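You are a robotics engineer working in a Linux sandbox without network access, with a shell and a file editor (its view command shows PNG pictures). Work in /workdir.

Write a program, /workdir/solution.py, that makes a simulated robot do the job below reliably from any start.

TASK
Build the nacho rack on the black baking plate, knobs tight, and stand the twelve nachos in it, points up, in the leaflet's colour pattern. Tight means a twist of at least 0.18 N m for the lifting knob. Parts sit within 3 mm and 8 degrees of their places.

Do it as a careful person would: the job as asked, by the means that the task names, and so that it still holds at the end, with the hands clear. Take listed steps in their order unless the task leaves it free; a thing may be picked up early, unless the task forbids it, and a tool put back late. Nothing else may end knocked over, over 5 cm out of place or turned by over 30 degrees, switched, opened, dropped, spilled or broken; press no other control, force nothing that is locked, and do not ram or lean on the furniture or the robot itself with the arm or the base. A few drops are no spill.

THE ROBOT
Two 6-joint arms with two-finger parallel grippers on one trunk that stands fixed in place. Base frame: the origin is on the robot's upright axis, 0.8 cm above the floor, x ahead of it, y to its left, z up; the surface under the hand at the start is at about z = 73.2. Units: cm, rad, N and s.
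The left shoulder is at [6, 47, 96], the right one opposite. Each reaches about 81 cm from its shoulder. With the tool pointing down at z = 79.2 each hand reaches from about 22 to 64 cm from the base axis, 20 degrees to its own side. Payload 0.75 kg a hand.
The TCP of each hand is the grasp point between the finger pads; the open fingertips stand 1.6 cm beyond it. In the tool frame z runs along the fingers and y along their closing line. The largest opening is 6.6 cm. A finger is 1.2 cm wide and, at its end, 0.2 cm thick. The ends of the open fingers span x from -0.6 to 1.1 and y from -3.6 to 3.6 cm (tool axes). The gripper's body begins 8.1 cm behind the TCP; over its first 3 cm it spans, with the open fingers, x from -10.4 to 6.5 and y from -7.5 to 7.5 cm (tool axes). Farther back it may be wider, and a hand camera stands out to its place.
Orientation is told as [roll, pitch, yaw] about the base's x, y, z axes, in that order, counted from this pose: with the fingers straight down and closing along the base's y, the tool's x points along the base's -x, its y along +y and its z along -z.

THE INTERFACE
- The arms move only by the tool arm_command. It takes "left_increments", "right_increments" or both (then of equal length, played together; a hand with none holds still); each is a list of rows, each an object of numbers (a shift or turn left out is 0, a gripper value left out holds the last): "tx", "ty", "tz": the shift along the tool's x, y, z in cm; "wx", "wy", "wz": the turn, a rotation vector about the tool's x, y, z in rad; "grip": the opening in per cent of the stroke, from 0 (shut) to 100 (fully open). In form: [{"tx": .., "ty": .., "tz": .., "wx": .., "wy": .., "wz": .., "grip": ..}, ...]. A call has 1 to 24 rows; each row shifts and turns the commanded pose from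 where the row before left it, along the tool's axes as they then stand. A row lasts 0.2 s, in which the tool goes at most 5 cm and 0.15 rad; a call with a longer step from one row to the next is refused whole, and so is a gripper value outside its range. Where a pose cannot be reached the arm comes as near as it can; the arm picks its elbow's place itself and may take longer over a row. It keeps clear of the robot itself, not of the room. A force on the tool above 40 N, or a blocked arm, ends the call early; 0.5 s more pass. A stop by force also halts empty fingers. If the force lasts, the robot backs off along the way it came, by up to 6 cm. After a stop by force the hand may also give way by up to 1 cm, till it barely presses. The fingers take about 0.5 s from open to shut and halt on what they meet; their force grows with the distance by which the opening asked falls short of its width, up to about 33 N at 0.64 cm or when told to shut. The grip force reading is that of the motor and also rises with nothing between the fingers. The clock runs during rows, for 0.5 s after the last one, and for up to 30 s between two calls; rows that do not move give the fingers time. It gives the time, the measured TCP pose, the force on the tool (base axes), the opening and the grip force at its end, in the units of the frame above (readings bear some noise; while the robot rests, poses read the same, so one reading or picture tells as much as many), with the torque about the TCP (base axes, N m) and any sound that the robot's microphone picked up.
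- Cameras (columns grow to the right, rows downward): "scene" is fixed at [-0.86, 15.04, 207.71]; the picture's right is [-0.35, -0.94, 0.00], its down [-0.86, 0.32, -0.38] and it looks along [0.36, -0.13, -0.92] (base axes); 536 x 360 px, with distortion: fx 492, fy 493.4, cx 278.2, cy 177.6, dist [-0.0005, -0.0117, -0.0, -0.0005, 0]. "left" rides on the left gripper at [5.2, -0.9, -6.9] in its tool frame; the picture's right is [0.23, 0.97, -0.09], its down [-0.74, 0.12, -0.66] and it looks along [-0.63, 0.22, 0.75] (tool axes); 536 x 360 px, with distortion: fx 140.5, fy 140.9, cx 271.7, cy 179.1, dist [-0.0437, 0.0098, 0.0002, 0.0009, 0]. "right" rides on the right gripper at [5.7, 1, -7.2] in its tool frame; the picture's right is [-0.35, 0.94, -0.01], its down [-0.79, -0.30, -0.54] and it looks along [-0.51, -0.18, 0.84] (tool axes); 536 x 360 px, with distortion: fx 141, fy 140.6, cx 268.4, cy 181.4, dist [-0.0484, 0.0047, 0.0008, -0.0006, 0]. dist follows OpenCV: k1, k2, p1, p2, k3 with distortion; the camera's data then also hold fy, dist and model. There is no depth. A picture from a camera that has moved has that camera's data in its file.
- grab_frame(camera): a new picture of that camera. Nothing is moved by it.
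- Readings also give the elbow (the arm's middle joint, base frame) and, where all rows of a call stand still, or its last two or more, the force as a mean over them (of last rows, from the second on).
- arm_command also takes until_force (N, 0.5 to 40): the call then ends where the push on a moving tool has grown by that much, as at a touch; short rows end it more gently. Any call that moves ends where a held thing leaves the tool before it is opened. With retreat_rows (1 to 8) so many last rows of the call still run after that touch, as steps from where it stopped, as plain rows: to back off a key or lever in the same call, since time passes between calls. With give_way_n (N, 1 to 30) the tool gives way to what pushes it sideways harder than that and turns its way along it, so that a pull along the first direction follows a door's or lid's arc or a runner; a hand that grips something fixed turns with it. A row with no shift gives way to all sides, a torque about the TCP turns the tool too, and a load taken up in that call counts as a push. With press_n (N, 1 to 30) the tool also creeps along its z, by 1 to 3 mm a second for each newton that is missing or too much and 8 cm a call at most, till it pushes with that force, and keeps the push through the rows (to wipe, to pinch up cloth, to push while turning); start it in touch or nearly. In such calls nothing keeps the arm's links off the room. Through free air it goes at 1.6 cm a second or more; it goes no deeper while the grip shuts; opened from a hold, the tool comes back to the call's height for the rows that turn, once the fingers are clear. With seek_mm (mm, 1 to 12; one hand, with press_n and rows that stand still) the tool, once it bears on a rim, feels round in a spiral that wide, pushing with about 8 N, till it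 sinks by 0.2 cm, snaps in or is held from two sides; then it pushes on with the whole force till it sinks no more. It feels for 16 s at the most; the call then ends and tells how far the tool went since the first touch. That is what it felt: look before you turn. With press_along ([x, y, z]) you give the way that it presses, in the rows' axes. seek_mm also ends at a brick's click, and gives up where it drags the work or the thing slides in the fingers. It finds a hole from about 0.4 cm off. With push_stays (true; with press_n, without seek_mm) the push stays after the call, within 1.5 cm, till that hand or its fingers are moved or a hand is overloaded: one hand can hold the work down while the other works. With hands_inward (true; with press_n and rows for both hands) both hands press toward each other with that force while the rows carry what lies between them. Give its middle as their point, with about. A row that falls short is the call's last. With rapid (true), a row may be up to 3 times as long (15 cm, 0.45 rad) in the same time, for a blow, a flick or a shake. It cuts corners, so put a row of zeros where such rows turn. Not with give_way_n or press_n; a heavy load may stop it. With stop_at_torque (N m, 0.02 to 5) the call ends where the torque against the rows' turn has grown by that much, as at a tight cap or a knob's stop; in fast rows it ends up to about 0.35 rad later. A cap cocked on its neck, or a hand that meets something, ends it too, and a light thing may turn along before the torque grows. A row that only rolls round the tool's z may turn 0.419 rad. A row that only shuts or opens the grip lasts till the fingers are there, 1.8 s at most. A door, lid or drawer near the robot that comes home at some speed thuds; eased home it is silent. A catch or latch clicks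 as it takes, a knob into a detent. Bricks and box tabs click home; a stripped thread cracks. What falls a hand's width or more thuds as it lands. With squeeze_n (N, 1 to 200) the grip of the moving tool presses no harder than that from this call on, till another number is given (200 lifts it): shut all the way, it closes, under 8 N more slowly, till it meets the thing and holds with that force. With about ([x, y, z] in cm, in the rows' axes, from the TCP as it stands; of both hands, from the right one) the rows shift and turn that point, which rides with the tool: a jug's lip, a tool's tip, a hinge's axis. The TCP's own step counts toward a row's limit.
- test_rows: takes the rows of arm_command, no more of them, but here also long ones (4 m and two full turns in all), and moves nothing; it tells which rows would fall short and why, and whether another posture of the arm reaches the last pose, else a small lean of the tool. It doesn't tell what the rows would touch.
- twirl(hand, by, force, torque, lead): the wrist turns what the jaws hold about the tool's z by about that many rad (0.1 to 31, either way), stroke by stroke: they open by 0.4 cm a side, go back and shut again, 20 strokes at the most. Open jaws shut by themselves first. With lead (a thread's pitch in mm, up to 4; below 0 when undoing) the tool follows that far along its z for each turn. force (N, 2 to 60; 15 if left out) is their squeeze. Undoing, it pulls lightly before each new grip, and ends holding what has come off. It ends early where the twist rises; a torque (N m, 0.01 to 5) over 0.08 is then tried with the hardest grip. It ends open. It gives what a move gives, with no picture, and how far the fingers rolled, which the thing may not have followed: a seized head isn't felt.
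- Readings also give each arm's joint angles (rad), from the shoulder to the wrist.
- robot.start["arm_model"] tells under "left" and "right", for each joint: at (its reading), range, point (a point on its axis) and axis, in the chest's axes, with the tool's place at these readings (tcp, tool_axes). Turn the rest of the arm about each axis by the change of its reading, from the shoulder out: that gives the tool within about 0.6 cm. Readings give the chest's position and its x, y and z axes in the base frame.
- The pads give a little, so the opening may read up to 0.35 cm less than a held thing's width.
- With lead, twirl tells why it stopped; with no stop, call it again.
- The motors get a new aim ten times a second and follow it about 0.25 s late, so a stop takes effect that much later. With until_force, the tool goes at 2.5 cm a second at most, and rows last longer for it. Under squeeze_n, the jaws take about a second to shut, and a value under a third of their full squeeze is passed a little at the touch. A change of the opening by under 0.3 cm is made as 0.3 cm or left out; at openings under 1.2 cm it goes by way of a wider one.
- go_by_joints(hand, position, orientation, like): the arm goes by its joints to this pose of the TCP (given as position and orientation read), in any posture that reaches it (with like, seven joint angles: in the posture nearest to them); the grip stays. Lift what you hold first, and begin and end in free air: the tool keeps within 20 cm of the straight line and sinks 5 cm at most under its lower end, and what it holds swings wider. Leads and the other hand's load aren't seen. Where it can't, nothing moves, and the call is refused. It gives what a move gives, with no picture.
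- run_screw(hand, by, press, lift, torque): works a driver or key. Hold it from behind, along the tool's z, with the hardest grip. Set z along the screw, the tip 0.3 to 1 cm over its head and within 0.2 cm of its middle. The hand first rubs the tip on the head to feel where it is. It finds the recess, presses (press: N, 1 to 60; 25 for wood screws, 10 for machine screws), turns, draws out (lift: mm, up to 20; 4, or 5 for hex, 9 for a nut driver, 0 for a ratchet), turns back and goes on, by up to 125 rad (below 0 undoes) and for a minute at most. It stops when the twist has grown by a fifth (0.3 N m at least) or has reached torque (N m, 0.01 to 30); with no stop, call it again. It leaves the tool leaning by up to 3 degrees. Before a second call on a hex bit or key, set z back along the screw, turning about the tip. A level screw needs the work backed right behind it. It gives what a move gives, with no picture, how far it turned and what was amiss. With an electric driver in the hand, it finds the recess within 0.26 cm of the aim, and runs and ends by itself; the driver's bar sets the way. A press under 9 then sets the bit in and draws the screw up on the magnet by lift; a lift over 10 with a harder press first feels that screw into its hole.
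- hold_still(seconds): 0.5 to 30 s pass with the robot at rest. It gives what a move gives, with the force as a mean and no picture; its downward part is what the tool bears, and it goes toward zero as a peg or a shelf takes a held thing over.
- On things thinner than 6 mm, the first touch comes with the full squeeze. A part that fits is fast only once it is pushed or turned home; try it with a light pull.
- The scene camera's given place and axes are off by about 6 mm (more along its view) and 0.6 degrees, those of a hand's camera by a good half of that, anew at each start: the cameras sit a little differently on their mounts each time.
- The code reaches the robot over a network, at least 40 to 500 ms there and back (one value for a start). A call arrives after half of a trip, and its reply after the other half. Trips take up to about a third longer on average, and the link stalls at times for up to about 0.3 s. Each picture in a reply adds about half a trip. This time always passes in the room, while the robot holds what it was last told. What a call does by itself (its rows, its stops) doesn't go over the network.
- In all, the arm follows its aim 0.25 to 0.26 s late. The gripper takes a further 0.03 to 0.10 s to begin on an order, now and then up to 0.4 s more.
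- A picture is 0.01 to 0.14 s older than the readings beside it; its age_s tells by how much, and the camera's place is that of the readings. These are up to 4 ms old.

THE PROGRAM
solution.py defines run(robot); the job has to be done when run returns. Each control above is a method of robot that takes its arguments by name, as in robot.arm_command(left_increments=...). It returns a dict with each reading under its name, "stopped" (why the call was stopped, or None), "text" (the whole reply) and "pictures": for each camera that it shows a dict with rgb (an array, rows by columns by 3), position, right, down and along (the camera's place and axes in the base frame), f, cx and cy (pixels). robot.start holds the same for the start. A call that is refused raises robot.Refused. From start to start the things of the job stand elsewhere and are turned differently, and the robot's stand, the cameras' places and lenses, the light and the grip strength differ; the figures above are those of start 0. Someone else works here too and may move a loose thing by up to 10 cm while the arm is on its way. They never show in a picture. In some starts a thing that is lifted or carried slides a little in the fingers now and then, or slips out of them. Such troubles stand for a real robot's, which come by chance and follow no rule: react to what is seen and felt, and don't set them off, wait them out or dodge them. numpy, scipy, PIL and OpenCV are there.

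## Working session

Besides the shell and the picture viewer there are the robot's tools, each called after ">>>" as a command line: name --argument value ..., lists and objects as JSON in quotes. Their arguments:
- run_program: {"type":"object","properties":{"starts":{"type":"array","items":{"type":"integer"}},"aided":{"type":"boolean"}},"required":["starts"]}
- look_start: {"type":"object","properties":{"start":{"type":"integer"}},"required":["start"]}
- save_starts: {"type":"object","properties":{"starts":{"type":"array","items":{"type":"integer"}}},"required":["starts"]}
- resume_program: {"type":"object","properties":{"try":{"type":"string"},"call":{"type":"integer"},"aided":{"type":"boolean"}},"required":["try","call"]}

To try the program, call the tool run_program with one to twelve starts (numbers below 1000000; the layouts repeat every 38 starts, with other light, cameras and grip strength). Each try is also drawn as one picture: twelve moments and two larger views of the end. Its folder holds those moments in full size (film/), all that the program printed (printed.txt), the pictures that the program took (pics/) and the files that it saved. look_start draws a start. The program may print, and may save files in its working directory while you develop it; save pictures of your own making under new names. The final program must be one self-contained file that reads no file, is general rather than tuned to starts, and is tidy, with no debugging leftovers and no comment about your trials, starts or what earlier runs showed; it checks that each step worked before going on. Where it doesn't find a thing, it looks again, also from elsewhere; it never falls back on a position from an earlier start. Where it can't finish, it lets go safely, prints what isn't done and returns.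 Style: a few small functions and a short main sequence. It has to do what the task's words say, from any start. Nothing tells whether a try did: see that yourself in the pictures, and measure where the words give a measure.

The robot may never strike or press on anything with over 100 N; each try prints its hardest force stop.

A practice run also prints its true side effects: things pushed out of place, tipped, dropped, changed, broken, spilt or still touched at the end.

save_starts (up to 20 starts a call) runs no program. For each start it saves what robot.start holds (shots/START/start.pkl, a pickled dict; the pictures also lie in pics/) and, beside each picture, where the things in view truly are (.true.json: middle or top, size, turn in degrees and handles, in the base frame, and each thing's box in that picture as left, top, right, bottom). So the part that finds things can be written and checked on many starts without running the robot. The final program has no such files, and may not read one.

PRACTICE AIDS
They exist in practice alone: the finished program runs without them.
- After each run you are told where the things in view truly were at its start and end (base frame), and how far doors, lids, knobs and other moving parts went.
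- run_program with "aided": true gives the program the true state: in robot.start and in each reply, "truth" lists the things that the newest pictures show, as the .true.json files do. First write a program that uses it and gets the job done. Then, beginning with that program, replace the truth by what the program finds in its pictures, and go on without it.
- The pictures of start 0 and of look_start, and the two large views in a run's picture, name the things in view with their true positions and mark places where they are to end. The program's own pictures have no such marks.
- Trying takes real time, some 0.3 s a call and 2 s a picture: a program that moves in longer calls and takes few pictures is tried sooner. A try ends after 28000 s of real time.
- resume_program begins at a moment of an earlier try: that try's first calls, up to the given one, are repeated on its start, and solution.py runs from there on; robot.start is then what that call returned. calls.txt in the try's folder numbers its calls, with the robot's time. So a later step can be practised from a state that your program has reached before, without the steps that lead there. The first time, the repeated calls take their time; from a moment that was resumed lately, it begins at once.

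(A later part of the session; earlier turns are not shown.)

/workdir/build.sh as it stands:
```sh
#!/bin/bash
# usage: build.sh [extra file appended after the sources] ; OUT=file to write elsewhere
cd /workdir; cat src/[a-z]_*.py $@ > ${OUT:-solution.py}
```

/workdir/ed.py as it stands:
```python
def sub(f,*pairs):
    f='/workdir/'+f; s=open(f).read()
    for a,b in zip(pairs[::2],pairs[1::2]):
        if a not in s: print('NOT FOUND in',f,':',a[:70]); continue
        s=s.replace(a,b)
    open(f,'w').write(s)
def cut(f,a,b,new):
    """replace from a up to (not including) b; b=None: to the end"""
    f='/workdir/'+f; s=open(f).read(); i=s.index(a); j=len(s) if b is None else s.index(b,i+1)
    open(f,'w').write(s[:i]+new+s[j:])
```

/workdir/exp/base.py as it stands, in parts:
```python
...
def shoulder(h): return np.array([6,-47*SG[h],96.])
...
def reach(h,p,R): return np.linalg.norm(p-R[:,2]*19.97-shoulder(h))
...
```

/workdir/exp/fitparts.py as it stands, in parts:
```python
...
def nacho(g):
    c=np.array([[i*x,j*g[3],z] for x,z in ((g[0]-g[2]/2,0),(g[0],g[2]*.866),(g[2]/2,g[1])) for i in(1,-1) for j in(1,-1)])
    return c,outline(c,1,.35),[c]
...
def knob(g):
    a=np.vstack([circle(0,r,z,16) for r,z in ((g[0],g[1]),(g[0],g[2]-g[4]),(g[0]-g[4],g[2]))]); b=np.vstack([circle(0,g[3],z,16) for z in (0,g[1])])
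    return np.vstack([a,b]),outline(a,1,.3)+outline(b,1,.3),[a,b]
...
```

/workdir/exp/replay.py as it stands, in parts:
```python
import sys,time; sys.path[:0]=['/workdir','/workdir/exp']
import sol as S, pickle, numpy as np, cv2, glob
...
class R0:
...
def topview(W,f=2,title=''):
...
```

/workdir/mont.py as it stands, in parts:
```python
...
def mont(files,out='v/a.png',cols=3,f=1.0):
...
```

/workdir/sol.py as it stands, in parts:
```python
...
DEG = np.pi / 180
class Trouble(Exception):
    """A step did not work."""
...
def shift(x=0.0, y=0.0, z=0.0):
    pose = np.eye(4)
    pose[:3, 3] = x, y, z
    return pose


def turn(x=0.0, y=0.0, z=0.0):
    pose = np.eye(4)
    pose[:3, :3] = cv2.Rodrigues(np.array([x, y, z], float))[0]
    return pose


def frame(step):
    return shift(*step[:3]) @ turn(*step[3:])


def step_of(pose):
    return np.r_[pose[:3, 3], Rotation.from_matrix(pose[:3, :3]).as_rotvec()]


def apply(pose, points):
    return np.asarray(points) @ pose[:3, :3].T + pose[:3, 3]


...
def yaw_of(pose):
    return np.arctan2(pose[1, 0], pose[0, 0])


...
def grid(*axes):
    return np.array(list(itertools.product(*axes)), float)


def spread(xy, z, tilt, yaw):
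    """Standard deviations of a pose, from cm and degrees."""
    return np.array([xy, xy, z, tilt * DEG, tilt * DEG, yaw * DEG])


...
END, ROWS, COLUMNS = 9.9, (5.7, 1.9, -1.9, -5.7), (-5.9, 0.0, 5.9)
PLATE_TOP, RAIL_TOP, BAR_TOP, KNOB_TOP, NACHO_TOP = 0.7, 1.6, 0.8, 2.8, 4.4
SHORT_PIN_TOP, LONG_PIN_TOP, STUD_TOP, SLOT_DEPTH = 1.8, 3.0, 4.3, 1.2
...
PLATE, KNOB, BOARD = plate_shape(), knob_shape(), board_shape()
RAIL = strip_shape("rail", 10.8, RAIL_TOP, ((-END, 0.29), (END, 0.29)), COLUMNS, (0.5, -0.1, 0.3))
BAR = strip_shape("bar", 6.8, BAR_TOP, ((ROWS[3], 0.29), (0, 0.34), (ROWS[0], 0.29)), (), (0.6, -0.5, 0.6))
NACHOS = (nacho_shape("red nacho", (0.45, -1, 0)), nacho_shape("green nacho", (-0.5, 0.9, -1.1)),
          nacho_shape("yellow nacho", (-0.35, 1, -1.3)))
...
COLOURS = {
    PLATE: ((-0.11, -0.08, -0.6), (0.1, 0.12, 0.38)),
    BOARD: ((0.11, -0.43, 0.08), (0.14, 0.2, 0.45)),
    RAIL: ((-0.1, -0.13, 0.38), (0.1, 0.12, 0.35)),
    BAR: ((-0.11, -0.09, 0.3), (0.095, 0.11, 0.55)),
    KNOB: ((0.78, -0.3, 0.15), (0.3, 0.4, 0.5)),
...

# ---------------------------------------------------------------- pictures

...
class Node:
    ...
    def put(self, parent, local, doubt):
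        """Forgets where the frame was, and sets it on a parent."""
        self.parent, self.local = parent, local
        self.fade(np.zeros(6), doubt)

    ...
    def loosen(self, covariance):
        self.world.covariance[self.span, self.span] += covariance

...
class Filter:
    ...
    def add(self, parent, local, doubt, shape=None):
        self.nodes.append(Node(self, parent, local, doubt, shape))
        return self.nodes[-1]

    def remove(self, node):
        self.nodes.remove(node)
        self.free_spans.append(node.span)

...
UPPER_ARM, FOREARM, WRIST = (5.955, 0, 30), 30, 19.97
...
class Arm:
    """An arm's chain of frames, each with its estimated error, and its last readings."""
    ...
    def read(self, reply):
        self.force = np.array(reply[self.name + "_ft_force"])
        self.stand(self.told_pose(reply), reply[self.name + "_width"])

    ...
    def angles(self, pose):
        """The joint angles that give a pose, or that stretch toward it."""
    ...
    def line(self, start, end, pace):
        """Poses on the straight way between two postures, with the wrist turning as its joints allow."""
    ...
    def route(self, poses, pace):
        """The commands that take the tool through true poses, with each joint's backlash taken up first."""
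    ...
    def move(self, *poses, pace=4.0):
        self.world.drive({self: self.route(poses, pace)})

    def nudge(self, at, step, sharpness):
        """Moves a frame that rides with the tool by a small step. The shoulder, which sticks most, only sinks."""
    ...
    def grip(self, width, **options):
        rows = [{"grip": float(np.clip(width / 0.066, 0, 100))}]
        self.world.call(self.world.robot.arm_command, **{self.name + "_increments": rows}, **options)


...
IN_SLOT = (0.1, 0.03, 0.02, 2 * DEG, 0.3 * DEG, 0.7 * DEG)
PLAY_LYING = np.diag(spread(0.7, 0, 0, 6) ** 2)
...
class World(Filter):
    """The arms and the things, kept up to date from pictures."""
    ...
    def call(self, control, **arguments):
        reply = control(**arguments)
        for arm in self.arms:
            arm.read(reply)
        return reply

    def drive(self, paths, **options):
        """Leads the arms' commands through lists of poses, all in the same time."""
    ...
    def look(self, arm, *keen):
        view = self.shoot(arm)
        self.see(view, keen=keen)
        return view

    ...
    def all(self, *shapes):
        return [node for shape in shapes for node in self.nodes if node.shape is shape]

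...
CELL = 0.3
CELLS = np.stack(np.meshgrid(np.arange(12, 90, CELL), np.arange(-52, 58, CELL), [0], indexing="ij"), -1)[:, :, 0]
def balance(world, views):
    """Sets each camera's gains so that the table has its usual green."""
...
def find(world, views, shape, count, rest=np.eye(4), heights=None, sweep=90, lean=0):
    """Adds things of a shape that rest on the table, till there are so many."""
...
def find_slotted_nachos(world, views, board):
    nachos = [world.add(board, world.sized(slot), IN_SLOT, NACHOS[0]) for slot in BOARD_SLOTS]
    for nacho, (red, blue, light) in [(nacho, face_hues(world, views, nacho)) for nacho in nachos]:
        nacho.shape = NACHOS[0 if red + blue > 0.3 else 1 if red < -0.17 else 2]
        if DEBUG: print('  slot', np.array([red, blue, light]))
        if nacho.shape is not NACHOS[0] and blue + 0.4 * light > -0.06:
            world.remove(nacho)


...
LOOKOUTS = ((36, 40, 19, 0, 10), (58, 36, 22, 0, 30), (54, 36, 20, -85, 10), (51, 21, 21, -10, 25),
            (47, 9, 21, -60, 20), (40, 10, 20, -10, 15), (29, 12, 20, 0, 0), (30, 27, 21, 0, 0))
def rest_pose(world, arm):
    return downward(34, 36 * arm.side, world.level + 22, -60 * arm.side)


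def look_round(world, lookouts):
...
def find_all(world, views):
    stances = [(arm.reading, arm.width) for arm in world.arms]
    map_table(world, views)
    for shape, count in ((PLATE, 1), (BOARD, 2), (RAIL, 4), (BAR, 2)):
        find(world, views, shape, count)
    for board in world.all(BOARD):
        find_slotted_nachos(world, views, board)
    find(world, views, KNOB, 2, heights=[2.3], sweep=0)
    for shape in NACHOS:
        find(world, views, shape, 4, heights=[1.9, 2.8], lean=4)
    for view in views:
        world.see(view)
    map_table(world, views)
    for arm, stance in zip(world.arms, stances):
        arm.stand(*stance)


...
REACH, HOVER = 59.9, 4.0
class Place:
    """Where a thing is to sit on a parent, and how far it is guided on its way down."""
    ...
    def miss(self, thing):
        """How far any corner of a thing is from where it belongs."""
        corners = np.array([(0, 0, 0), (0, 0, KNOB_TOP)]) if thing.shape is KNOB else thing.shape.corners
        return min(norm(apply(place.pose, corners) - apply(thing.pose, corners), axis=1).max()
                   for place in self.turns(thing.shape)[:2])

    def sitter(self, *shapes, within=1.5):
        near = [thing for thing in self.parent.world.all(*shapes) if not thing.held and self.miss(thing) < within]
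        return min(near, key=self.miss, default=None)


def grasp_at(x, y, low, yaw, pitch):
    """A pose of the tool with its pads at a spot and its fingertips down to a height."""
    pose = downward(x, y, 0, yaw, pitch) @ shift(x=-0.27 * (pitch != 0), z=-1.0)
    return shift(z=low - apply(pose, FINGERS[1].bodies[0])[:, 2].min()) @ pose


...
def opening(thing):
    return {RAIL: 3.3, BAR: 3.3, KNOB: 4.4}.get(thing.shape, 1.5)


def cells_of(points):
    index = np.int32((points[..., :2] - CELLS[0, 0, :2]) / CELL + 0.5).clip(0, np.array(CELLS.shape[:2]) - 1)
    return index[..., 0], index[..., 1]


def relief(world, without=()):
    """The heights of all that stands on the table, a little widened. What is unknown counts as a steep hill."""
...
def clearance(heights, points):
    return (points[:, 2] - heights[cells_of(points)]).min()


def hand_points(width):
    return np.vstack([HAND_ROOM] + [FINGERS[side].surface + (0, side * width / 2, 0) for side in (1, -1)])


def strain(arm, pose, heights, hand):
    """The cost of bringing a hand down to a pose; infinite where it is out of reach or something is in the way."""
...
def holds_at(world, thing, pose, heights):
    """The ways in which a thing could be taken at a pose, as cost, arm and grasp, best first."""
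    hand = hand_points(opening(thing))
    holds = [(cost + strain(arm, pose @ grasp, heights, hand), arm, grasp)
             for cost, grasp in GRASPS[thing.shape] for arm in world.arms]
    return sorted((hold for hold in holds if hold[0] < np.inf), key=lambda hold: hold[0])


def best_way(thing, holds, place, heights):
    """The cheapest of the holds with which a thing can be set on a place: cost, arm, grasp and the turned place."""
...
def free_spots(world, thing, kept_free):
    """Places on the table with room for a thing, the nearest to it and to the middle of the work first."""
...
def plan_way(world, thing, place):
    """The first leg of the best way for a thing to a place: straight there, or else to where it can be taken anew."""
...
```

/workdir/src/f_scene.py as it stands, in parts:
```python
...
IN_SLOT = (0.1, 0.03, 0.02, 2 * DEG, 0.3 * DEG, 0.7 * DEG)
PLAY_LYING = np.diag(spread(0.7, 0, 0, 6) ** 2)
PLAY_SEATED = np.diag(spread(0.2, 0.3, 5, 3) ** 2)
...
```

View /workdir/v/a.png

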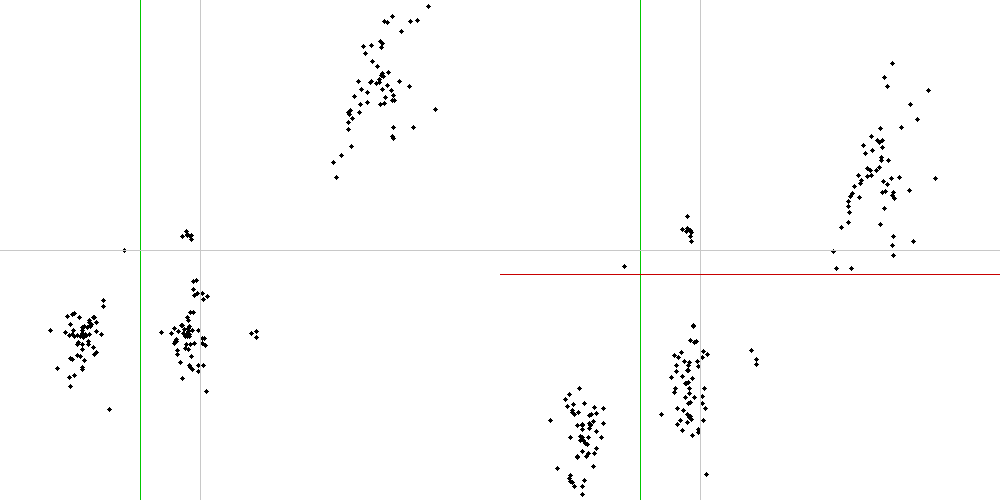

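```bash
cd /workdir && python - <<'E'
from ed import *
sub('src/g_find.py','light > -0.06','light > -0.1')
E
cat > src/j_skills.py <<'E'
# ---------------------------------------------------------------- carrying things

def hop(arm, goal):
    """Takes the tool to a pose, high enough for the hand and its load to pass over everything."""
    start, points, load = arm.tool.pose, hand_points(arm.width), arm.load
    if load:
        points = np.vstack([points, apply(inv(start), load.points)])
    heights = cv2.dilate(relief(arm.world), np.ones((11, 11))) + 2
    way = [start] + arm.line(arm.angles(start), arm.angles(goal), 2)
    top = max(pose[2, 3] - min(0, clearance(heights, apply(pose, points))) for pose in way)
    arm.move(*[shift(z=top - pose[2, 3]) @ pose for pose in (start, goal) if top > pose[2, 3] + 0.3], goal)


def close_in(arm, node, goal, lever, tolerance, look):
    """Brings a node that rides with the tool down onto the pose that goal() gives, in ever shorter steps.

    Tells how far off to the side it ended, with a turn counted at the given lever.
    """
    for _ in range(16):
        above = node.pose[2, 3] - goal()[2, 3]
        if above > 0.3:
            look()
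        above = node.pose[2, 3] - goal()[2, 3]
        error = step_of(inv(node.pose) @ shift(z=above) @ goal())
        off = np.hypot(error[0], abs(error[1]) + lever * abs(error[5]))
        trace("close", above, off, error, arm.force)
        if above < (0.12 if off < tolerance else -0.08):
            break
        sink(arm, node, 0.7 * error, max(np.clip(0.6 * above, 0.03, 0.4), above - 1.3), lever)
    return off


def sink(arm, node, step, drop, lever):
    pose = node.pose
    arm.nudge(pose, step - np.r_[drop * pose[2, :3], 0, 0, 0], np.array([50, 50, 33, 80, 80 + 5 * lever, 50 * lever]))


def sighted(view, thing):
    return thing in view.matches and view.matches[thing].taken


def check_present(arm, *things):
    """Looks, and objects if one of the things is plainly not where it was."""
    view = arm.world.look(arm, *things)
    for thing in things:
        match = view.matches.get(thing)
        trace("  see", thing.shape.name, match and (match.count, match.share, match.quality, match.doubt))
        if match and match.count and match.share > 0.25 and match.quality < 0.3 and thing.shape not in NACHOS:
            raise Trouble(f"the {thing.shape.name} is not where it was")


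def check_grip(arm, thing):
    thickness = np.ptp(thing.shape.corners[:, 1]) * thing.size
    if not max(0.05, thickness - 0.45) < arm.width < thickness + 0.3:
        raise Trouble(f"the {thing.shape.name} is not in the {arm.name} hand")


def pick_up(arm, thing, grasp):
    world = arm.world
    arm.grip(opening(thing))
    hop(arm, shift(z=HOVER) @ thing.pose @ grasp)
    watched = [node for node in (thing, thing.parent) if node.shape]
    pads = world.add(arm.tool, inv(grasp), np.zeros(6))
    try:
        close_in(arm, pads, lambda: thing.pose, 2, 0.15, lambda: check_present(arm, *watched))
    finally:
        world.remove(pads)
    arm.grip(0)
    trace("grip", arm.width)
    check_grip(arm, thing)
    offset = step_of(inv(arm.tool.pose @ inv(grasp)) @ thing.pose)
    thing.put(arm.tool, inv(grasp) @ frame(offset * (1, 0, 1, 0, 1, 0)), IN_HAND)
    check_present(arm, thing)
    arm.move(shift(z=HOVER) @ arm.tool.pose, pace=1.0)
    check_grip(arm, thing)


def lower(arm, thing, place, lever):
    """Goes on down till the thing is home or the hand meets resistance."""
    force, stalls = arm.force[2], 0
    for _ in range(14):
        above = thing.pose[2, 3] - place.pose[2, 3]
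        error = step_of(inv(thing.pose) @ shift(z=above) @ place.pose)
        trace("lower", above, error, arm.force)
        if above < 0.1 or stalls > 1 or arm.force[2] - force > 7:
            break
        sink(arm, thing, 0.5 * error, min(above, 0.35 if above > place.depth - 0.4 else 0.6), lever)
        stalls = stalls + 1 if thing.pose[2, 3] - place.pose[2, 3] > above - 0.08 else 0


def set_down(arm, thing, place):
    """Lowers the held thing onto a place, and lifts it for a new try where it does not go in."""
    lever = max(2, thing.shape.radius - 1)
    watched = [node for node in (thing, place.parent) if node.shape]
    entry = shift(z=place.depth * thing.size + 0.2)
    hop(arm, shift(z=2) @ entry @ place.pose @ inv(thing.local))
    for _ in range(8):
        check_grip(arm, thing)
        off = close_in(arm, thing, lambda: entry @ place.pose, lever, 0.08 if place.depth else 1, lambda: check_present(arm, *watched))
        if off < 0.2 or not place.depth:
            lower(arm, thing, place, lever)
            check_present(arm, *watched)
            trace("miss", place.miss(thing), step_of(inv(place.pose) @ thing.pose))
            if place.miss(thing) < (0.45 if place.depth else 2):
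                return
        arm.move(shift(z=2.5) @ entry @ place.pose @ inv(thing.local), shift(z=1.6) @ entry @ place.pose @ inv(thing.local), pace=1.0)
    raise Trouble(f"the {thing.shape.name} does not go into its place")


def let_go(arm, thing, place):
    arm.grip(opening(thing))
    if place.depth:
        thing.put(place.parent, place.seat, IN_SLOT if thing.shape in NACHOS else spread(0.03, 0.03, 0.1, 0.2))
    else:
        lay_on_table(thing)
    arm.move(shift(z=HOVER) @ arm.tool.pose, pace=1.0)
    check_present(arm, thing)
    trace("left", place.miss(thing))


def lay_on_table(thing):
    pose = thing.pose
    thing.put(thing.world.table, shift(*pose[:2, 3]) @ turn(z=yaw_of(pose)), spread(0.25, 0, 0, 1.5))


def make_way(world, *working):
    for arm in world.arms:
        if arm not in working and norm(arm.tool.pose[:3, 3] - rest_pose(world, arm)[:3, 3]) > 5:
            hop(arm, rest_pose(world, arm))


def screw_on(arm, knob, place):
    """Sets the held knob on its stud and turns it till it is tight."""
    watched = knob, place.parent
    entry = shift(z=place.depth * knob.size + 0.2)
    hop(arm, shift(z=2) @ entry @ place.pose @ inv(knob.local))
    close_in(arm, knob, lambda: entry @ place.pose, 0.5, 0.06, lambda: check_present(arm, *watched))
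    lower(arm, knob, place, 0.5)
    check_present(arm, *watched)
    trace("knob", step_of(inv(place.pose) @ knob.pose))
    for _ in range(5):
        reply = arm.world.call(arm.world.robot.twirl, hand=arm.name, by=31, force=15, torque=0.3, lead=1)
        arm.command = arm.reading
        trace(reply["text"][:400], step_of(inv(place.pose) @ knob.pose))
        if reply["stopped"]:
            break


def carry(world, thing, way):
    _, arm, grasp, place = way
    trace("CARRY", thing.shape.name, thing.pose[:3, 3], "to", place.pose[:3, 3], arm.name, way[0], grasp[:3, 3], grasp[:3, 2])
    make_way(world, arm)
    pick_up(arm, thing, grasp)
    (screw_on if thing.shape is KNOB and place.depth else set_down)(arm, thing, place)
    let_go(arm, thing, place)


E
cat > src/k_slide.py <<'E'
# ---------------------------------------------------------------- bringing the plate and the boards within reach

def between(start, end, count):
    """Poses on the way between two that differ by a shift and a turn about the upright."""
    way, angle = end[:3, 3] - start[:3, 3], yaw_of(end @ inv(start))
    return [shift(*(start[:3, 3] + share * way)) @ turn(z=share * angle) @ shift(*-start[:3, 3]) @ start
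            for share in np.linspace(0, 1, count + 1)[1:]]


def swept(thing, goal, margin):
    """The cells that a thing passes over as it slides to a goal."""
    corners = thing.shape.bodies[0] * thing.size
    corners = corners + np.sign(corners) * (margin, margin, 0)
    cells = np.transpose(cells_of(np.vstack([apply(pose, corners) for pose in [thing.pose] + between(thing.pose, goal, 2)])))
    return cv2.fillConvexPoly(np.zeros(CELLS.shape[:2], np.uint8), cv2.convexHull(np.int32(cells[:, ::-1])), 1) > 0


def wrist_gaps(world, poses, lean):
    """For each arm and each of some upright poses: how far out the wrist is when the hand leans in their plane."""
    wrists = np.array(poses) @ [(WRIST * np.sin(lean), -WRIST * np.sin(lean)), (0, 0), (22, 22), (1, 1)]
    return np.array([norm(wrists[:, :3] - arm.shoulder[:, None], axis=1).min(1) for arm in world.arms])


def berths(world, thing, unreach, movable=()):
    """Poses to slide a thing to, best first: within reach, on the table, and with little in the way."""
    room = cv2.distanceTransform(np.uint8(relief(world, [thing, *movable]) < world.level + 0.1), cv2.DIST_L2, 3) * CELL
    inland = cv2.distanceTransform(world.surface, cv2.DIST_L2, 3) * CELL
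    border, start, found = thing.shape.skins[0][::2] * thing.size, thing.pose, []
    loose = [cells_of(other.points[::9]) for other in movable]
    goals = [(shift(x, y) @ start @ turn(z=yaw * DEG), np.hypot(x, y) / 12 + abs(yaw) / 25)
             for x, y, yaw in grid(np.arange(-24, 7, 1.5), range(-16, 17, 2), range(-30, 31, 15))]
    for cost, goal in sorted(((cost + unreach(goal), goal) for goal, cost in goals), key=lambda pair: pair[0])[:500]:
        squeeze = [(1 - room[cells_of(apply(pose, border))]).clip(0) ** 2 for pose in between(start, goal, 6)]
        lane = swept(thing, goal, 1.2)
        cost += 0.15 * np.sum(squeeze) + 0.3 * (inland[cells_of(apply(goal, border))] < 0.5).sum()
        found.append((cost + 0.7 * sum(lane[cells].any() for cells in loose), goal))
    return [goal for _, goal in sorted(found, key=lambda pair: pair[0])]


def best_handle(world, arm, thing, goal, handles, heights, width):
    """Of pairs of a cost and a pose on a thing, the one that is easiest for an arm all the way to a goal."""
    best, hand = (np.inf, None), hand_points(width)
    for cost, handle in handles:
        rolls = []
        for pose in (thing.pose, goal):
            if cost < best[0]:
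                cost += strain(arm, pose @ handle, heights, hand)
                rolls.append(arm.angles(pose @ handle)[5])
        if cost < best[0] and np.ptp(rolls) < 2:
            best = cost, handle
    return best


def clear_lane(world, thing, goal):
    """Lays aside the small parts that a sliding thing would meet."""
    lane = swept(thing, goal, 1.2)
    for other in world.all(KNOB, BAR, RAIL):
        if other.parent is world.table and lane[cells_of(other.points)].any():
            holds, without = holds_at(world, other, other.pose, relief(world)), relief(world, [other])
            spots = itertools.islice(free_spots(world, other, lane), 12)
            ways = [best_way(other, holds, spot, without) for spot in spots]
            way = min(((cost + 0.2 * k, *rest) for k, (cost, *rest) in enumerate(ways)), key=lambda way: way[0], default=[np.inf])
            if way[0] < np.inf:
                carry(world, other, way)


def draw_plate(world, plate, goal):
    """Takes the plate by a post at each end and draws it over the table."""
    heights, holds = relief(world, [plate]), {}
    ends = sorted((-END, END), key=lambda x: -apply(plate.pose, (x, 0, 0))[1])
    for arm in world.arms:
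        posts = [(x, y) for x, y in itertools.product(ends, (ROWS[0], 0, ROWS[3]))]
        holds[arm] = [(post, best_handle(world, arm, plate, goal, [
            ((pitch / 40) ** 2 + abs(post[1]) / 10, grasp_at(*np.multiply(post, plate.size), 2.0, yaw - yaw_of(plate.pose) / DEG, pitch))
            for pitch in (20, 30, 40, 50) for yaw in np.arange(-90, -19, 15) * arm.side], heights, 2.0)) for post in posts]
    pairs = [(a[1][0] + b[1][0] - 0.1 * (plate.pose @ a[1][1] - plate.pose @ b[1][1])[1, 3], a[1][1], b[1][1])
             for a, b in itertools.product(*holds.values()) if a[0][0] != b[0][0] and a[1][0] + b[1][0] < np.inf]
    if not pairs:
        raise Trouble("the plate is out of reach")
    handles = dict(zip(world.arms, min(pairs, key=lambda pair: pair[0])[1:]))
    for arm, handle in handles.items():
        arm.grip(2.0)
        reach_for(arm, plate, handle)
    for arm in handles:
        arm.grip(0)
        trace("post", arm.width)
    way = between(plate.pose, goal, 2)
    world.drive({arm: arm.route([pose @ handle for pose in way], 0.7) for arm, handle in handles.items()})
    trace("drawn", [(arm.force, step_of(inv(goal) @ arm.tool.pose @ inv(handle))) for arm, handle in handles.items()])
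    spot = np.mean([(arm.tool.pose @ inv(handle))[:2, 3] for arm, handle in handles.items()], axis=0)
    plate.put(world.table, shift(*spot) @ turn(z=yaw_of(goal)), spread(0.5, 0, 0, 3))
    world.drive({arm: arm.route([arm.tool.pose], 1) for arm in handles})
    for arm in handles:
        arm.grip(2.5)
    world.drive({arm: arm.route([shift(z=9) @ arm.tool.pose], 2) for arm in handles})
    for arm in handles:
        arm.grip(6.6)
        check_present(arm, plate)


def fetch_plate(world):
    """Brings the plate to where the hands reach all its slots."""
    plate, = world.all(PLATE)
    slots = np.array([place.seat for row in nacho_places(world) for place in row])

    def unreach(pose):
        gaps = wrist_gaps(world, pose @ slots, 30 * DEG)
        return 0.25 * (gaps - 58).clip(0, 1.5).sum() + 2 * (gaps.min(0) - 56).clip(0).sum() + 3 * max(gaps.max(0).min() - 57, 0)

    goal = berths(world, plate, unreach, [thing for thing in world.all(RAIL, BAR, KNOB) if thing.parent is world.table])[0]
    trace("PLATE", plate.pose[:3, 3], goal[:3, 3], yaw_of(goal) / DEG, unreach(plate.pose), unreach(goal))
    if unreach(plate.pose) > unreach(goal) + 2.5:
        clear_lane(world, plate, goal)
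        draw_plate(world, plate, goal)


def slide_board(world, board, goal):
    """Presses the fingertips on a board and slides it over the table."""
    here, there = relief(world), relief(world, [board])
    hand = hand_points(5.0)
    handles = [((pitch / 30) ** 2 + np.hypot(x, y) / 2, grasp_at(x, y, 1.5 * board.size + 0.2, yaw, pitch))
               for x, y, yaw, pitch in grid((-3, 0, 3), (-2, 0, 2), range(0, 360, 30), (0, 15, 30))]
    handles = sorted((pair for pair in handles if clearance(here, apply(board.pose @ pair[1], hand)) > 0), key=lambda pair: pair[0])
    (cost, handle), arm = min(((best_handle(world, arm, board, goal, handles, there, 5.0), arm) for arm in world.arms),
                              key=lambda choice: choice[0][0])
    if cost == np.inf:
        raise Trouble("a board is out of reach")
    trace("BOARD", board.pose[:3, 3], goal[:3, 3], yaw_of(goal @ inv(board.pose)) / DEG, cost, handle[:3])
    make_way(world, arm)
    arm.grip(5.0)
    reach_for(arm, board, handle)
    press = dict(press_n=5, press_along=(-arm.tool.pose[2, :3]).tolist())
    way = arm.route([pose @ handle for pose in between(board.pose, goal, 2)], 0.9)
    world.drive({arm: [arm.command] * 4 + way}, **press)
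    trace("slid", arm.force, step_of(inv(goal) @ arm.tool.pose @ inv(handle)))
    board.put(world.table, inv(world.table.pose) @ arm.tool.pose @ inv(handle), np.zeros(6))
    lay_on_table(board)
    board.loosen(PLAY_LYING)
    arm.move(shift(z=9) @ arm.tool.pose, pace=1.5)
    check_present(arm, board)
    trace("board", step_of(inv(goal) @ board.pose))


def fetch_board(world, board):
    """Slides a board nearer if any of its nachos is out of reach."""
    slots = np.array([nacho.local for nacho in world.all(*NACHOS) if nacho.parent is board]).reshape(-1, 4, 4)

    def unreach(pose):
        return ((wrist_gaps(world, pose @ slots, 25 * DEG).min(0) - 57.5).clip(0) ** 2).sum()

    if len(slots) and wrist_gaps(world, board.pose @ slots, 25 * DEG).min(0).max() > 58.7:
        slide_board(world, board, berths(world, board, unreach)[0])


E
cat > src/m_task.py <<'E'
# ---------------------------------------------------------------- the job

RED, GREEN, YELLOW = NACHOS
# The leaflet's pattern, from the far row to the near one and from left to right.
PATTERN = ((RED, GREEN, YELLOW), (YELLOW, RED, GREEN), (GREEN, RED, YELLOW), (YELLOW, GREEN, RED))


def nacho_places(world):
    return [[Place(world.all(PLATE)[0], shift(x, y, PLATE_TOP + RAIL_TOP - SLOT_DEPTH), SLOT_DEPTH) for x in COLUMNS] for y in ROWS]


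def steps(world):
    """The leaflet's steps, each as pairs of a shape and its place."""
    plate, rails, bars = world.all(PLATE)[0], PLATE_TOP + RAIL_TOP, PLATE_TOP + RAIL_TOP + BAR_TOP
    pins = (LONG_PIN_TOP, SHORT_PIN_TOP, SHORT_PIN_TOP, LONG_PIN_TOP)
    yield [(RAIL, Place(plate, shift(0, y, PLATE_TOP), top - PLATE_TOP)) for y, top in zip(ROWS, pins)]
    yield [(BAR, Place(plate, shift(x, 0, rails) @ turn(z=90 * DEG), STUD_TOP - rails)) for x in (-END, END)]
    yield [(KNOB, Place(plate, shift(x, 0, bars), STUD_TOP - bars)) for x in (-END, END)]
    for colours, places in zip(PATTERN, nacho_places(world)):
        yield list(zip(colours, places))


def fill(world, step):
    """Brings a part to each empty place of a step, the easiest first."""
    for _ in range(4 * len(step)):
        settled = [place.sitter(shape) for other in steps(world) for shape, place in other]
        jobs = [(plan_way(world, thing, place), thing) for shape, place in step if not place.sitter(shape)
                for thing in world.all(shape) if thing not in settled]
        if all(place.sitter(shape) for shape, place in step):
            return
        way, thing = min(jobs, key=lambda job: job[0][0], default=([np.inf], None))
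        if way[0] == np.inf:
            break
        carry(world, thing, way)
    raise Trouble("a part is missing or out of reach")


def build(world):
    fetch_plate(world)
    for step in steps(world):
        if step[0][0] in NACHOS:
            for board in world.all(BOARD):
                fetch_board(world, board)
        fill(world, step)


E
python - <<'E'
from ed import *
cut('src/j_skills.py','def pick_up','    arm.grip(0)\n    trace("grip"','''def reach_for(arm, thing, grasp):
    """Brings the tool down to a pose on a thing."""
    hop(arm, shift(z=HOVER) @ thing.pose @ grasp)
    watched = [node for node in (thing, thing.parent) if node.shape]
    close_in(arm, lambda: arm.tool.pose @ inv(grasp), lambda: thing.pose, 2, 0.15, watched)


def pick_up(arm, thing, grasp):
    arm.grip(opening(thing))
    reach_for(arm, thing, grasp)
''')
cut('src/j_skills.py','def close_in','def sighted','''def close_in(arm, pose, goal, lever, tolerance, watched):
    """Brings a frame that rides with the tool down onto a goal in ever shorter steps; both are given by functions.

    Tells how far off to the side it ended, with a turn counted at the given lever.
    """
    for count in range(16):
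        if pose()[2, 3] - goal()[2, 3] > 0.3 and (count < 2 or tolerance < 0.1):
            check_present(arm, *watched)
        above = pose()[2, 3] - goal()[2, 3]
        error = step_of(inv(pose()) @ shift(z=above) @ goal())
        off = np.hypot(error[0], abs(error[1]) + lever * abs(error[5]))
        trace("close", above, off, error, arm.force)
        if above < (0.12 if off < tolerance else -0.08):
            break
        sink(arm, pose(), 0.7 * error, max(np.clip(0.6 * above, 0.03, 0.4), above - 1.3), lever)
    return off


def sink(arm, pose, step, drop, lever):
    arm.nudge(pose, step - np.r_[drop * pose[2, :3], 0, 0, 0], np.array([50, 50, 33, 80, 80 + 5 * lever, 50 * lever]))


''')
sub('src/j_skills.py','sink(arm, thing, 0.5','sink(arm, thing.pose, 0.5','close_in(arm, thing, lambda','close_in(arm, lambda: thing.pose, lambda','close_in(arm, knob, lambda','close_in(arm, lambda: knob.pose, lambda','lambda: check_present(arm, *watched))','watched)')
sub('src/h_survey.py','''    for shape, count in ((PLATE, 1), (BOARD''','''    find(world, views, PLATE, 1, rest=turn(z=-90 * DEG))
    for shape, count in ((BOARD''')
E
cat > exp/x_main.py <<'E'
import pickle, time, traceback
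np.set_printoptions(precision=2,suppress=True,linewidth=200)
class Spy:
    def __init__(s,r): s.r=r; s.start=r.start; s.Refused=r.Refused; s.log=[]; s.t=0; s.calls=0
    def __getattr__(s,name):
        def f(**kw):
            out=getattr(s.r,name)(**kw); s.t=out.get('time_s',s.t); rec=dict(out)
            if rec.get('pictures'): rec['pictures']={k:dict(p,rgb=cv2.imencode('.png',p['rgb'])[1]) for k,p in rec['pictures'].items()}
            s.log.append((name,kw,rec))
            if out.get('stopped') or 'sound' in out.get('text','').lower(): trace('!!',name,out['text'][:200].replace('\n',' | '),[l for l in out['text'].split('\n') if 'sound' in l.lower()])
            return out
        return f
LINES=[]; SPY=[None]
def fmt(a):
    if isinstance(a,(float,np.floating)): return '%.2f'%a
    if isinstance(a,(tuple,list)): return '('+' '.join(map(fmt,a))+')'
    if isinstance(a,np.ndarray) and a.shape==(6,): a=a*[1,1,1,1/DEG,1/DEG,1/DEG]
    if isinstance(a,np.ndarray): return '['+' '.join('%.2f'%x for x in a.ravel())+']'
    return str(a)
def trace(*a):
    s=SPY[0]; LINES.append('%d t%.0f '%((len(s.log),s.t) if s else (0,0))+' '.join(map(fmt,a)))
def run(robot):
    robot=SPY[0]=Spy(robot); t0=time.process_time()
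    try: job(robot)
    except Exception as e: trace(traceback.format_exc()); print('EXC',repr(e)[:200])
    finally:
        print('calls',len(robot.log),'t %.0f cpu %.0f'%(robot.t,time.process_time()-t0))
        open('trace.txt','w').write('\n'.join(LINES)+'\n'); pickle.dump(dict(start=dict(robot.start),log=robot.log),open('log.pkl','wb'))
E
cat > exp/x_job.py <<'E'
def job(robot):
    W=World(robot)
    for arm in W.arms: arm.move(rest_pose(W,arm))
    V=look_round(W,LOOKOUTS); balance(W,V); find_all(W,V); trace('FOUND',[len(W.all(s)) for s in COLOURS],W.scale)
    build(W); make_way(W)
E
cat > exp/dry.py <<'E'
# dry run of the planner on stored layouts
import sys; sys.path[:0]=['/workdir/exp']
from replay import *
SHN={s.name:s for s in S.COLOURS}
def load(n):
    L=pickle.load(open(f'lay/{n}.pkl','rb')); W=S.World(R0(pickle.load(open('shots/0/start.pkl','rb')))); W.scale=L['scale']; W.table.local[2,3]=L['table']; W.bare,W.surface,W.hills=L['bare'],L['surface'],L['hills']
    for name,pose,par in L['things']:
        p=min(W.all(S.BOARD),key=lambda b:np.linalg.norm(b.middle-pose[:3,3])) if par else W.table
        W.add(p,np.linalg.inv(p.pose)@pose,np.zeros(6),SHN[name])
    return W
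OUT=[]
def carry(W,thing,way):
    c,arm,g,pl=way; thing.put(pl.parent,pl.seat,np.zeros(6)); x=np.linalg.inv(g)
    OUT.append('%s%s%d%s'%(thing.shape.name[:2] if thing.shape not in S.NACHOS else thing.shape.name[0],arm.name[0].upper(),round(-np.degrees(np.arcsin(g[2,0]))),'' if pl.parent.shape is S.PLATE else '>b' if pl.parent.shape else '>t'))
class Done(Exception): pass
def stop(*a,**k): raise Done
def wrap(f):
    def g(W,thing,goal):
        try: f(W,thing,goal)
        except Done: pass
        OUT.append('%s(%.0f,%.0f,%.0f)'%(thing.shape.name.upper(),*(goal-thing.pose)[:2,3],np.degrees(S.yaw_of(goal@np.linalg.inv(thing.pose))))); thing.put(W.table,np.linalg.inv(W.table.pose)@goal,np.zeros(6)); IM[-1].append(topview(W,1))
    return g
S.carry=carry; S.Arm.grip=stop; S.make_way=lambda *a:None; S.draw_plate=wrap(S.draw_plate); S.slide_board=wrap(S.slide_board); S.trace=lambda *a:None; IM=[]
for n in map(int,sys.argv[1:]):
    W=load(n); OUT.clear(); t0=time.time(); IM.append([topview(W,1,str(n))])
    try: S.build(W)
    except S.Trouble as e: OUT.append('TROUBLE '+str(e))
    IM[-1].append(topview(W,1)); print(n,'%.0fs'%(time.time()-t0),len(OUT),' '.join(OUT),flush=True)
mont([im for r in IM for im in (r[0],r[1],r[max(len(r)-2,2) if len(r)>2 else 1])],'v/a.png',6,.7)
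E
OUT=sol.py ./build.sh; python exp/replay.py runs/006_start* runs/007_start* >/dev/null; python exp/dry.py 0 1 2 4 10 17 22 27 32 35
```

```text
0 25s 23 raR0>t PLATE(-8,-2,0) raR0 raR0 raR20 raL30 baL0 baR0 knL0 knR0 rL-10 gL-30 yR-10 gR0 yL0 rR20 rL0 yL20 gR10 gR50 gL10 yL0 rR0
1 20s 25 raR0>t raL0>t raR0>t PLATE(-14,2,-0) raL0 raR0 raL0 raR20 baR0 baL0 knL0 knR0 BOARD(-3,-2,0) rL0 gL10 yR10 yL0 gR0 rL10 rL0 yR0 gR20 rL10 gR0 yR20
2 16s 25 raR0>t raL20>t raL0>t raL0>t PLATE(-14,4,-0) raL0 raL0 raL0 raR10 baR0 baL20 knR0 knL0 BOARD(-9,2,-0) yR10 rL10 gR20 yL0 rR20 gL20 rL0 yR0 gR30 rR0 TROUBLE a part is missing or out of reach
4 16s 26 raR0>t raL0>t raL0>t raL-10>t PLATE(-20,-2,-0) raR0 raL0 raL0 raL10 baR0 baL0 knR0 knL0 BOARD(-8,-2,-0) rL0 yR10 gL10 rR0 yL0 gR-20 gL0 rL10 yR10 yR0 rL20 gR10
10 4s 8 raR0>t raR0>t raL0>t PLATE(-12,-2,0) raR0 raL0 raR0 TROUBLE a part is missing or out of reach
17 3s 6 baL10>t raR30>t PLATE(-4,10,0) raR0 raR0 TROUBLE a part is missing or out of reach
22 15s 23 knL0>t raR0>t raR0>t PLATE(-16,-6,0) raR0 raR0 raL10 raL20 baL0 baR0 knL0 knR0 BOARD(-4,2,-0) yR0 gR10 rR20 rR10 gL20 yR20 yR0 gL0 rL-30 TROUBLE a part is missing or out of reach
27 4s 7 raR0>t raL0>t PLATE(-6,0,-0) raL0 raR0 raL0 TROUBLE a part is missing or out of reach
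32 12s 4 raR0 raL0>t raR0 TROUBLE a part is missing or out of reach
35 17s 26 raR0>t raL20>t raL0>t raL0>t PLATE(-16,-6,-0) raL0 raL0 raL0 raR20 baL0 baR20 knL0 knR0 BOARD(-9,-4,-0) rL0 yR10 gL20 yL0 rR10 gL30 gL0 yR0 rR10 gL0 yR0 rR0
```

View /workdir/v/a.png

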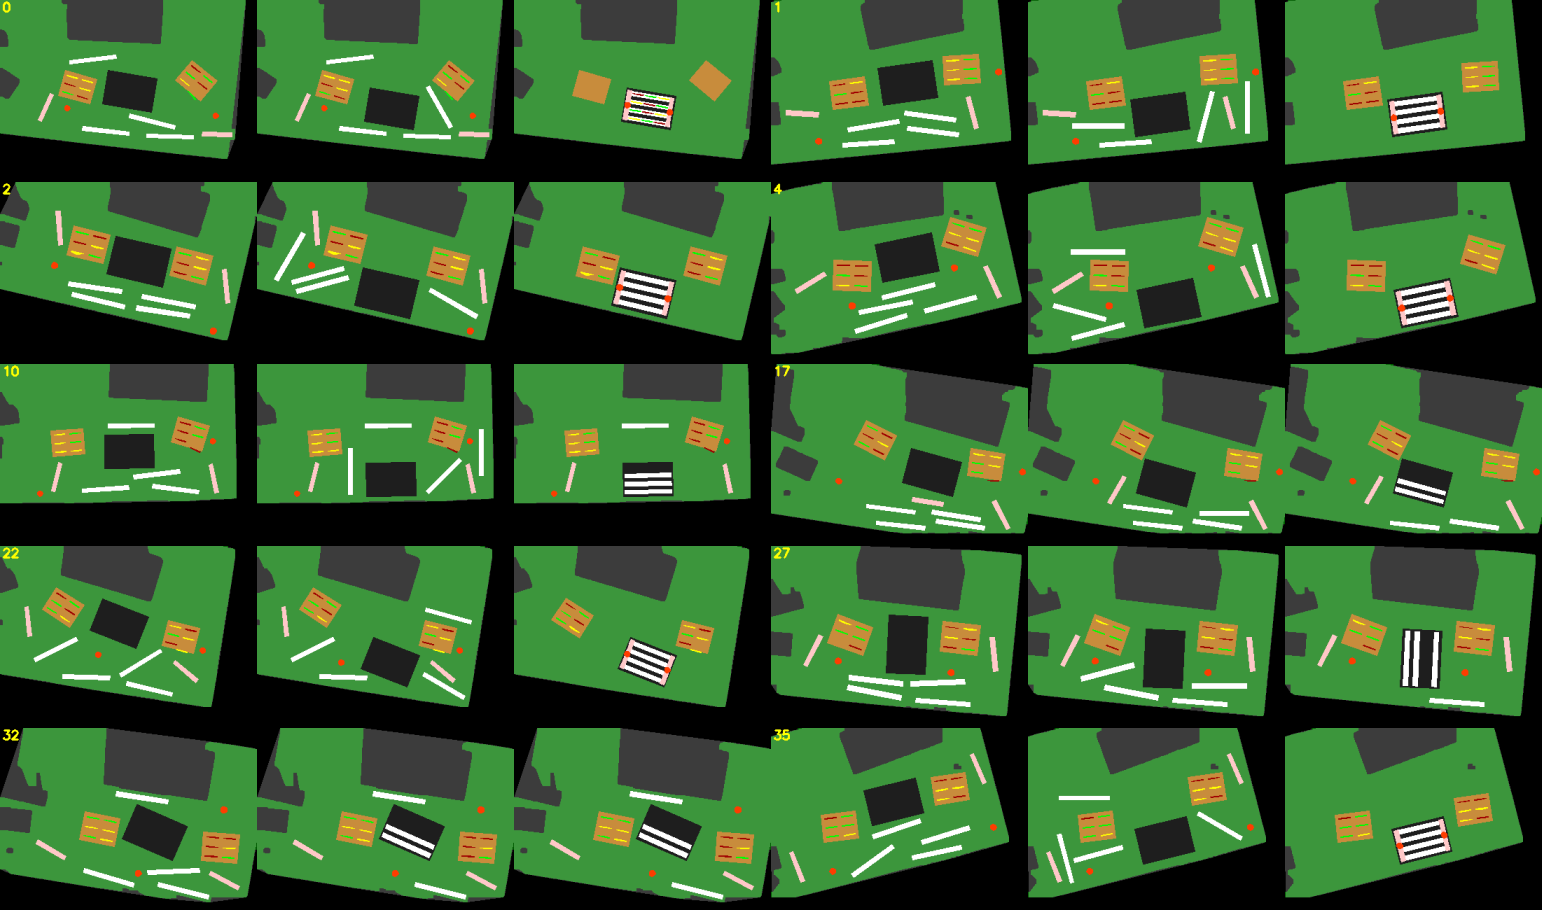

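```bash
cd /workdir && ./build.sh exp/x_main.py exp/x_job.py
```

```text
(no output)
```

>>> run_program --starts '[0,1]' --aided true

```text
start 0: the program ran to its end; ended at 84 s after 48 calls; force stops 0; side effects: nr rail4 is still touched; picture: runs/011_start0/film.png
truly, at the start (base frame, cm): baking plate middle [51.2, 2.1, 75.2], turned -100.0 degrees; slotted rail middle [34.1, 12.5, 74.0], turned -96.0 degrees; slotted rail middle [31.7, -15.1, 74.0], turned -92.0 degrees; slotted rail middle [64.8, 18.0, 74.0], turned -84.0 degrees; slotted rail middle [38.0, -7.4, 74.0], turned -105.0 degrees; clamp bar middle [44.4, 38.2, 73.6], turned -114.0 degrees; clamp bar middle [32.5, -35.2, 73.6], turned -2.0 degrees; spinach nacho middle [50.4, 28.8, 75.7], turned 74.0 degrees; spinach nacho middle [49.2, -24.4, 75.3], turned 41.0 degrees; spinach nacho middle [56.3, -31.3, 75.7], turned 50.0 degrees; spinach nacho middle [57.8, -23.8, 75.7], turned 50.0 degrees; beetroot nacho middle [53.5, -29.0, 75.7], turned 50.0 degrees; beetroot nacho middle [60.6, -26.2, 75.7], turned -130.0 degrees; beetroot nacho middle [53.9, 27.8, 75.7], turned 75.0 degrees; beetroot nacho middle [48.5, 22.4, 75.7], turned 74.0 degrees; corn nacho middle [55.7, 20.3, 75.7], turned -106.0 degrees
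truly, at the end (base frame, cm): baking plate middle [51.2, 2.1, 75.2], turned -100.0 degrees; slotted rail middle [34.1, 12.5, 74.0], turned -96.0 degrees; slotted rail middle [31.7, -15.1, 74.0], turned -92.0 degrees; slotted rail middle [64.8, 18.0, 74.0], turned -84.0 degrees; slotted rail middle [38.1, -7.4, 74.0], turned -105.0 degrees; clamp bar middle [44.4, 38.2, 73.6], turned -114.0 degrees; clamp bar middle [32.5, -35.2, 73.6], turned -2.0 degrees; spinach nacho middle [50.4, 28.8, 75.7], turned 74.0 degrees; spinach nacho middle [49.2, -24.4, 75.3], turned 41.0 degrees; spinach nacho middle [56.3, -31.3, 75.7], turned 50.0 degrees; spinach nacho middle [57.8, -23.8, 75.7], turned 50.0 degrees; beetroot nacho middle [53.5, -29.0, 75.7], turned 50.0 degrees; beetroot nacho middle [60.6, -26.2, 75.7], turned -130.0 degrees; beetroot nacho middle [53.9, 27.8, 75.7], turned 75.0 degrees; beetroot nacho middle [48.5, 22.4, 75.7], turned 74.0 degrees; corn nacho middle [55.7, 20.3, 75.7], turned -106.0 degrees
EXC NameError("name 'IN_HAND' is not defined")
calls 48 t 84 cpu 9

start 1: the program ran to its end; ended at 87 s after 46 calls; force stops 0; side effects: nr rail2 is still touched; picture: runs/011_start1/film.png
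truly, at the start (base frame, cm): baking plate middle [54.6, -0.2, 77.0], turned -81.0 degrees; slotted rail middle [28.5, 16.4, 75.6], turned -85.0 degrees; slotted rail middle [33.8, -11.1, 75.6], turned -97.0 degrees; slotted rail middle [36.2, 14.3, 75.6], turned 100.0 degrees; slotted rail middle [40.3, -9.9, 75.6], turned 82.0 degrees; clamp bar middle [41.1, 44.8, 75.2], turned -3.0 degrees; clamp bar middle [42.0, -27.7, 75.2], turned -75.0 degrees; spinach nacho middle [56.7, -27.1, 77.6], turned -87.0 degrees; spinach nacho middle [60.8, -26.8, 77.6], turned -87.0 degrees; spinach nacho middle [49.5, 28.7, 77.6], turned 98.0 degrees; spinach nacho middle [64.9, -26.6, 77.6], turned 93.0 degrees; beetroot nacho middle [50.5, 21.4, 77.6], turned 98.0 degrees; beetroot nacho middle [45.5, 28.1, 77.6], turned -82.0 degrees; beetroot nacho middle [46.5, 20.8, 77.6], turned 99.0 degrees; beetroot nacho middle [53.5, 29.3, 77.6], turned 99.0 degrees; corn nacho middle [64.4, -19.2, 77.6], turned 94.0 degrees
truly, at the end (base frame, cm): baking plate middle [54.6, -0.2, 77.0], turned -81.0 degrees; slotted rail middle [28.5, 16.4, 75.6], turned -85.0 degrees; slotted rail middle [33.8, -11.1, 75.6], turned -97.0 degrees; slotted rail middle [36.2, 14.3, 75.6], turned 100.0 degrees; slotted rail middle [40.3, -9.9, 75.6], turned 82.0 degrees; clamp bar middle [41.1, 44.8, 75.2], turned -3.0 degrees; clamp bar middle [42.0, -27.7, 75.2], turned -75.0 degrees; spinach nacho middle [56.7, -27.1, 77.6], turned -87.0 degrees; spinach nacho middle [60.8, -26.8, 77.6], turned -87.0 degrees; spinach nacho middle [49.5, 28.7, 77.6], turned 98.0 degrees; spinach nacho middle [64.9, -26.6, 77.6], turned 93.0 degrees; beetroot nacho middle [50.5, 21.4, 77.6], turned 98.0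 degrees; beetroot nacho middle [45.5, 28.1, 77.6], turned -82.0 degrees; beetroot nacho middle [46.5, 20.8, 77.6], turned 99.0 degrees; beetroot nacho middle [53.5, 29.3, 77.6], turned 99.0 degrees; corn nacho middle [64.4, -19.2, 77.6], turned 94.0 degrees
EXC NameError("name 'IN_HAND' is not defined")
calls 46 t 87 cpu 8
```

```bash
cd /workdir && python - <<'E'
from ed import *
sub('src/f_scene.py','PLAY_LYING =','IN_HAND = (0.08, 0.03, 0.08, 1 * DEG, 1 * DEG, 0.7 * DEG)\nPLAY_LYING =')
E
cat > lint.py <<'E'
import ast,sys,builtins,symtable
src=open(sys.argv[1]).read(); top=symtable.symtable(src,'s','exec'); names={s.get_name() for s in top.get_symbols() if s.is_assigned() or s.is_imported() or s.is_namespace()}; used=set()
def walk(t):
    for s in t.get_symbols():
        if s.is_referenced() and (s.is_global() or t is top):
            used.add(s.get_name())
            if s.get_name() not in names and not hasattr(builtins,s.get_name()): print('UNDEFINED',s.get_name(),'in',t.get_name())
    for c in t.get_children(): walk(c)
walk(top)
if len(sys.argv)>2: print('unused',sorted(names-used))
E
echo 'python lint.py ${OUT:-solution.py} | grep -v "UNDEFINED trace"; true' >> build.sh; ./build.sh exp/x_main.py exp/x_job.py; cat runs/011_start0/trace.txt | head -30; python -c "import mujoco" 
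```

```text
36 t58 FOUND (1 2 4 2 2 4 4 4) 0.93
36 t58 PLATE [51.08 2.38 73.42] [43.58 0.38 73.42] -99.61 43.30 0.92
36 t58 CARRY rail [37.99 -7.17 73.42] to [44.00 -20.00 73.42] right 0.15 [-0.00 0.00 2.03] [0.00 0.00 -1.00]
40 t76   see rail (146 1.00 1.00 1.93)
40 t76 close 4.20 0.42 [0.01 0.42 0.00 0.35 -0.41 -0.02] [-1.30 -0.80 2.90]
42 t78   see rail (146 1.00 0.95 2.33)
42 t78 close 1.14 0.23 [0.22 0.08 0.00 0.03 -1.14 0.08] [-0.20 0.30 1.20]
43 t79 close 0.75 0.18 [0.18 0.01 0.00 -0.06 -1.06 0.23] [-0.50 -1.30 0.90]
44 t80 close 0.33 0.15 [0.14 -0.04 0.00 -0.11 -1.01 0.25] [-0.30 -0.40 2.60]
45 t81 close 0.26 0.13 [-0.12 -0.04 -0.00 -0.11 -0.31 -0.13] [-0.60 -1.40 1.60]
46 t82 close 0.17 0.17 [-0.17 -0.01 -0.00 -0.11 -0.19 -0.18] [0.60 1.30 2.00]
47 t83 close 0.02 0.08 [-0.08 0.02 -0.00 -0.22 -0.31 -0.12] [0.20 0.20 2.40]
48 t84 grip 1.51
48 t84 Traceback (most recent call last):
  File "solution.py", line 1456, in run
    try: job(robot)
         ~~~^^^^^^^
  File "solution.py", line 1465, in job
    build(W); make_way(W)
    ~~~~~^^^
  File "solution.py", line 1425, in build
    fetch_plate(world)
    ~~~~~~~~~~~^^^^^^^
  File "solution.py", line 1345, in fetch_plate
    clear_lane(world, plate, goal)
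    ~~~~~~~~~~^^^^^^^^^^^^^^^^^^^^
  File "solution.py", line 1296, in clear_lane
    carry(world, other, way)
    ~~~~~^^^^^^^^^^^^^^^^^^^
  File "solution.py", line 1228, in carry
```

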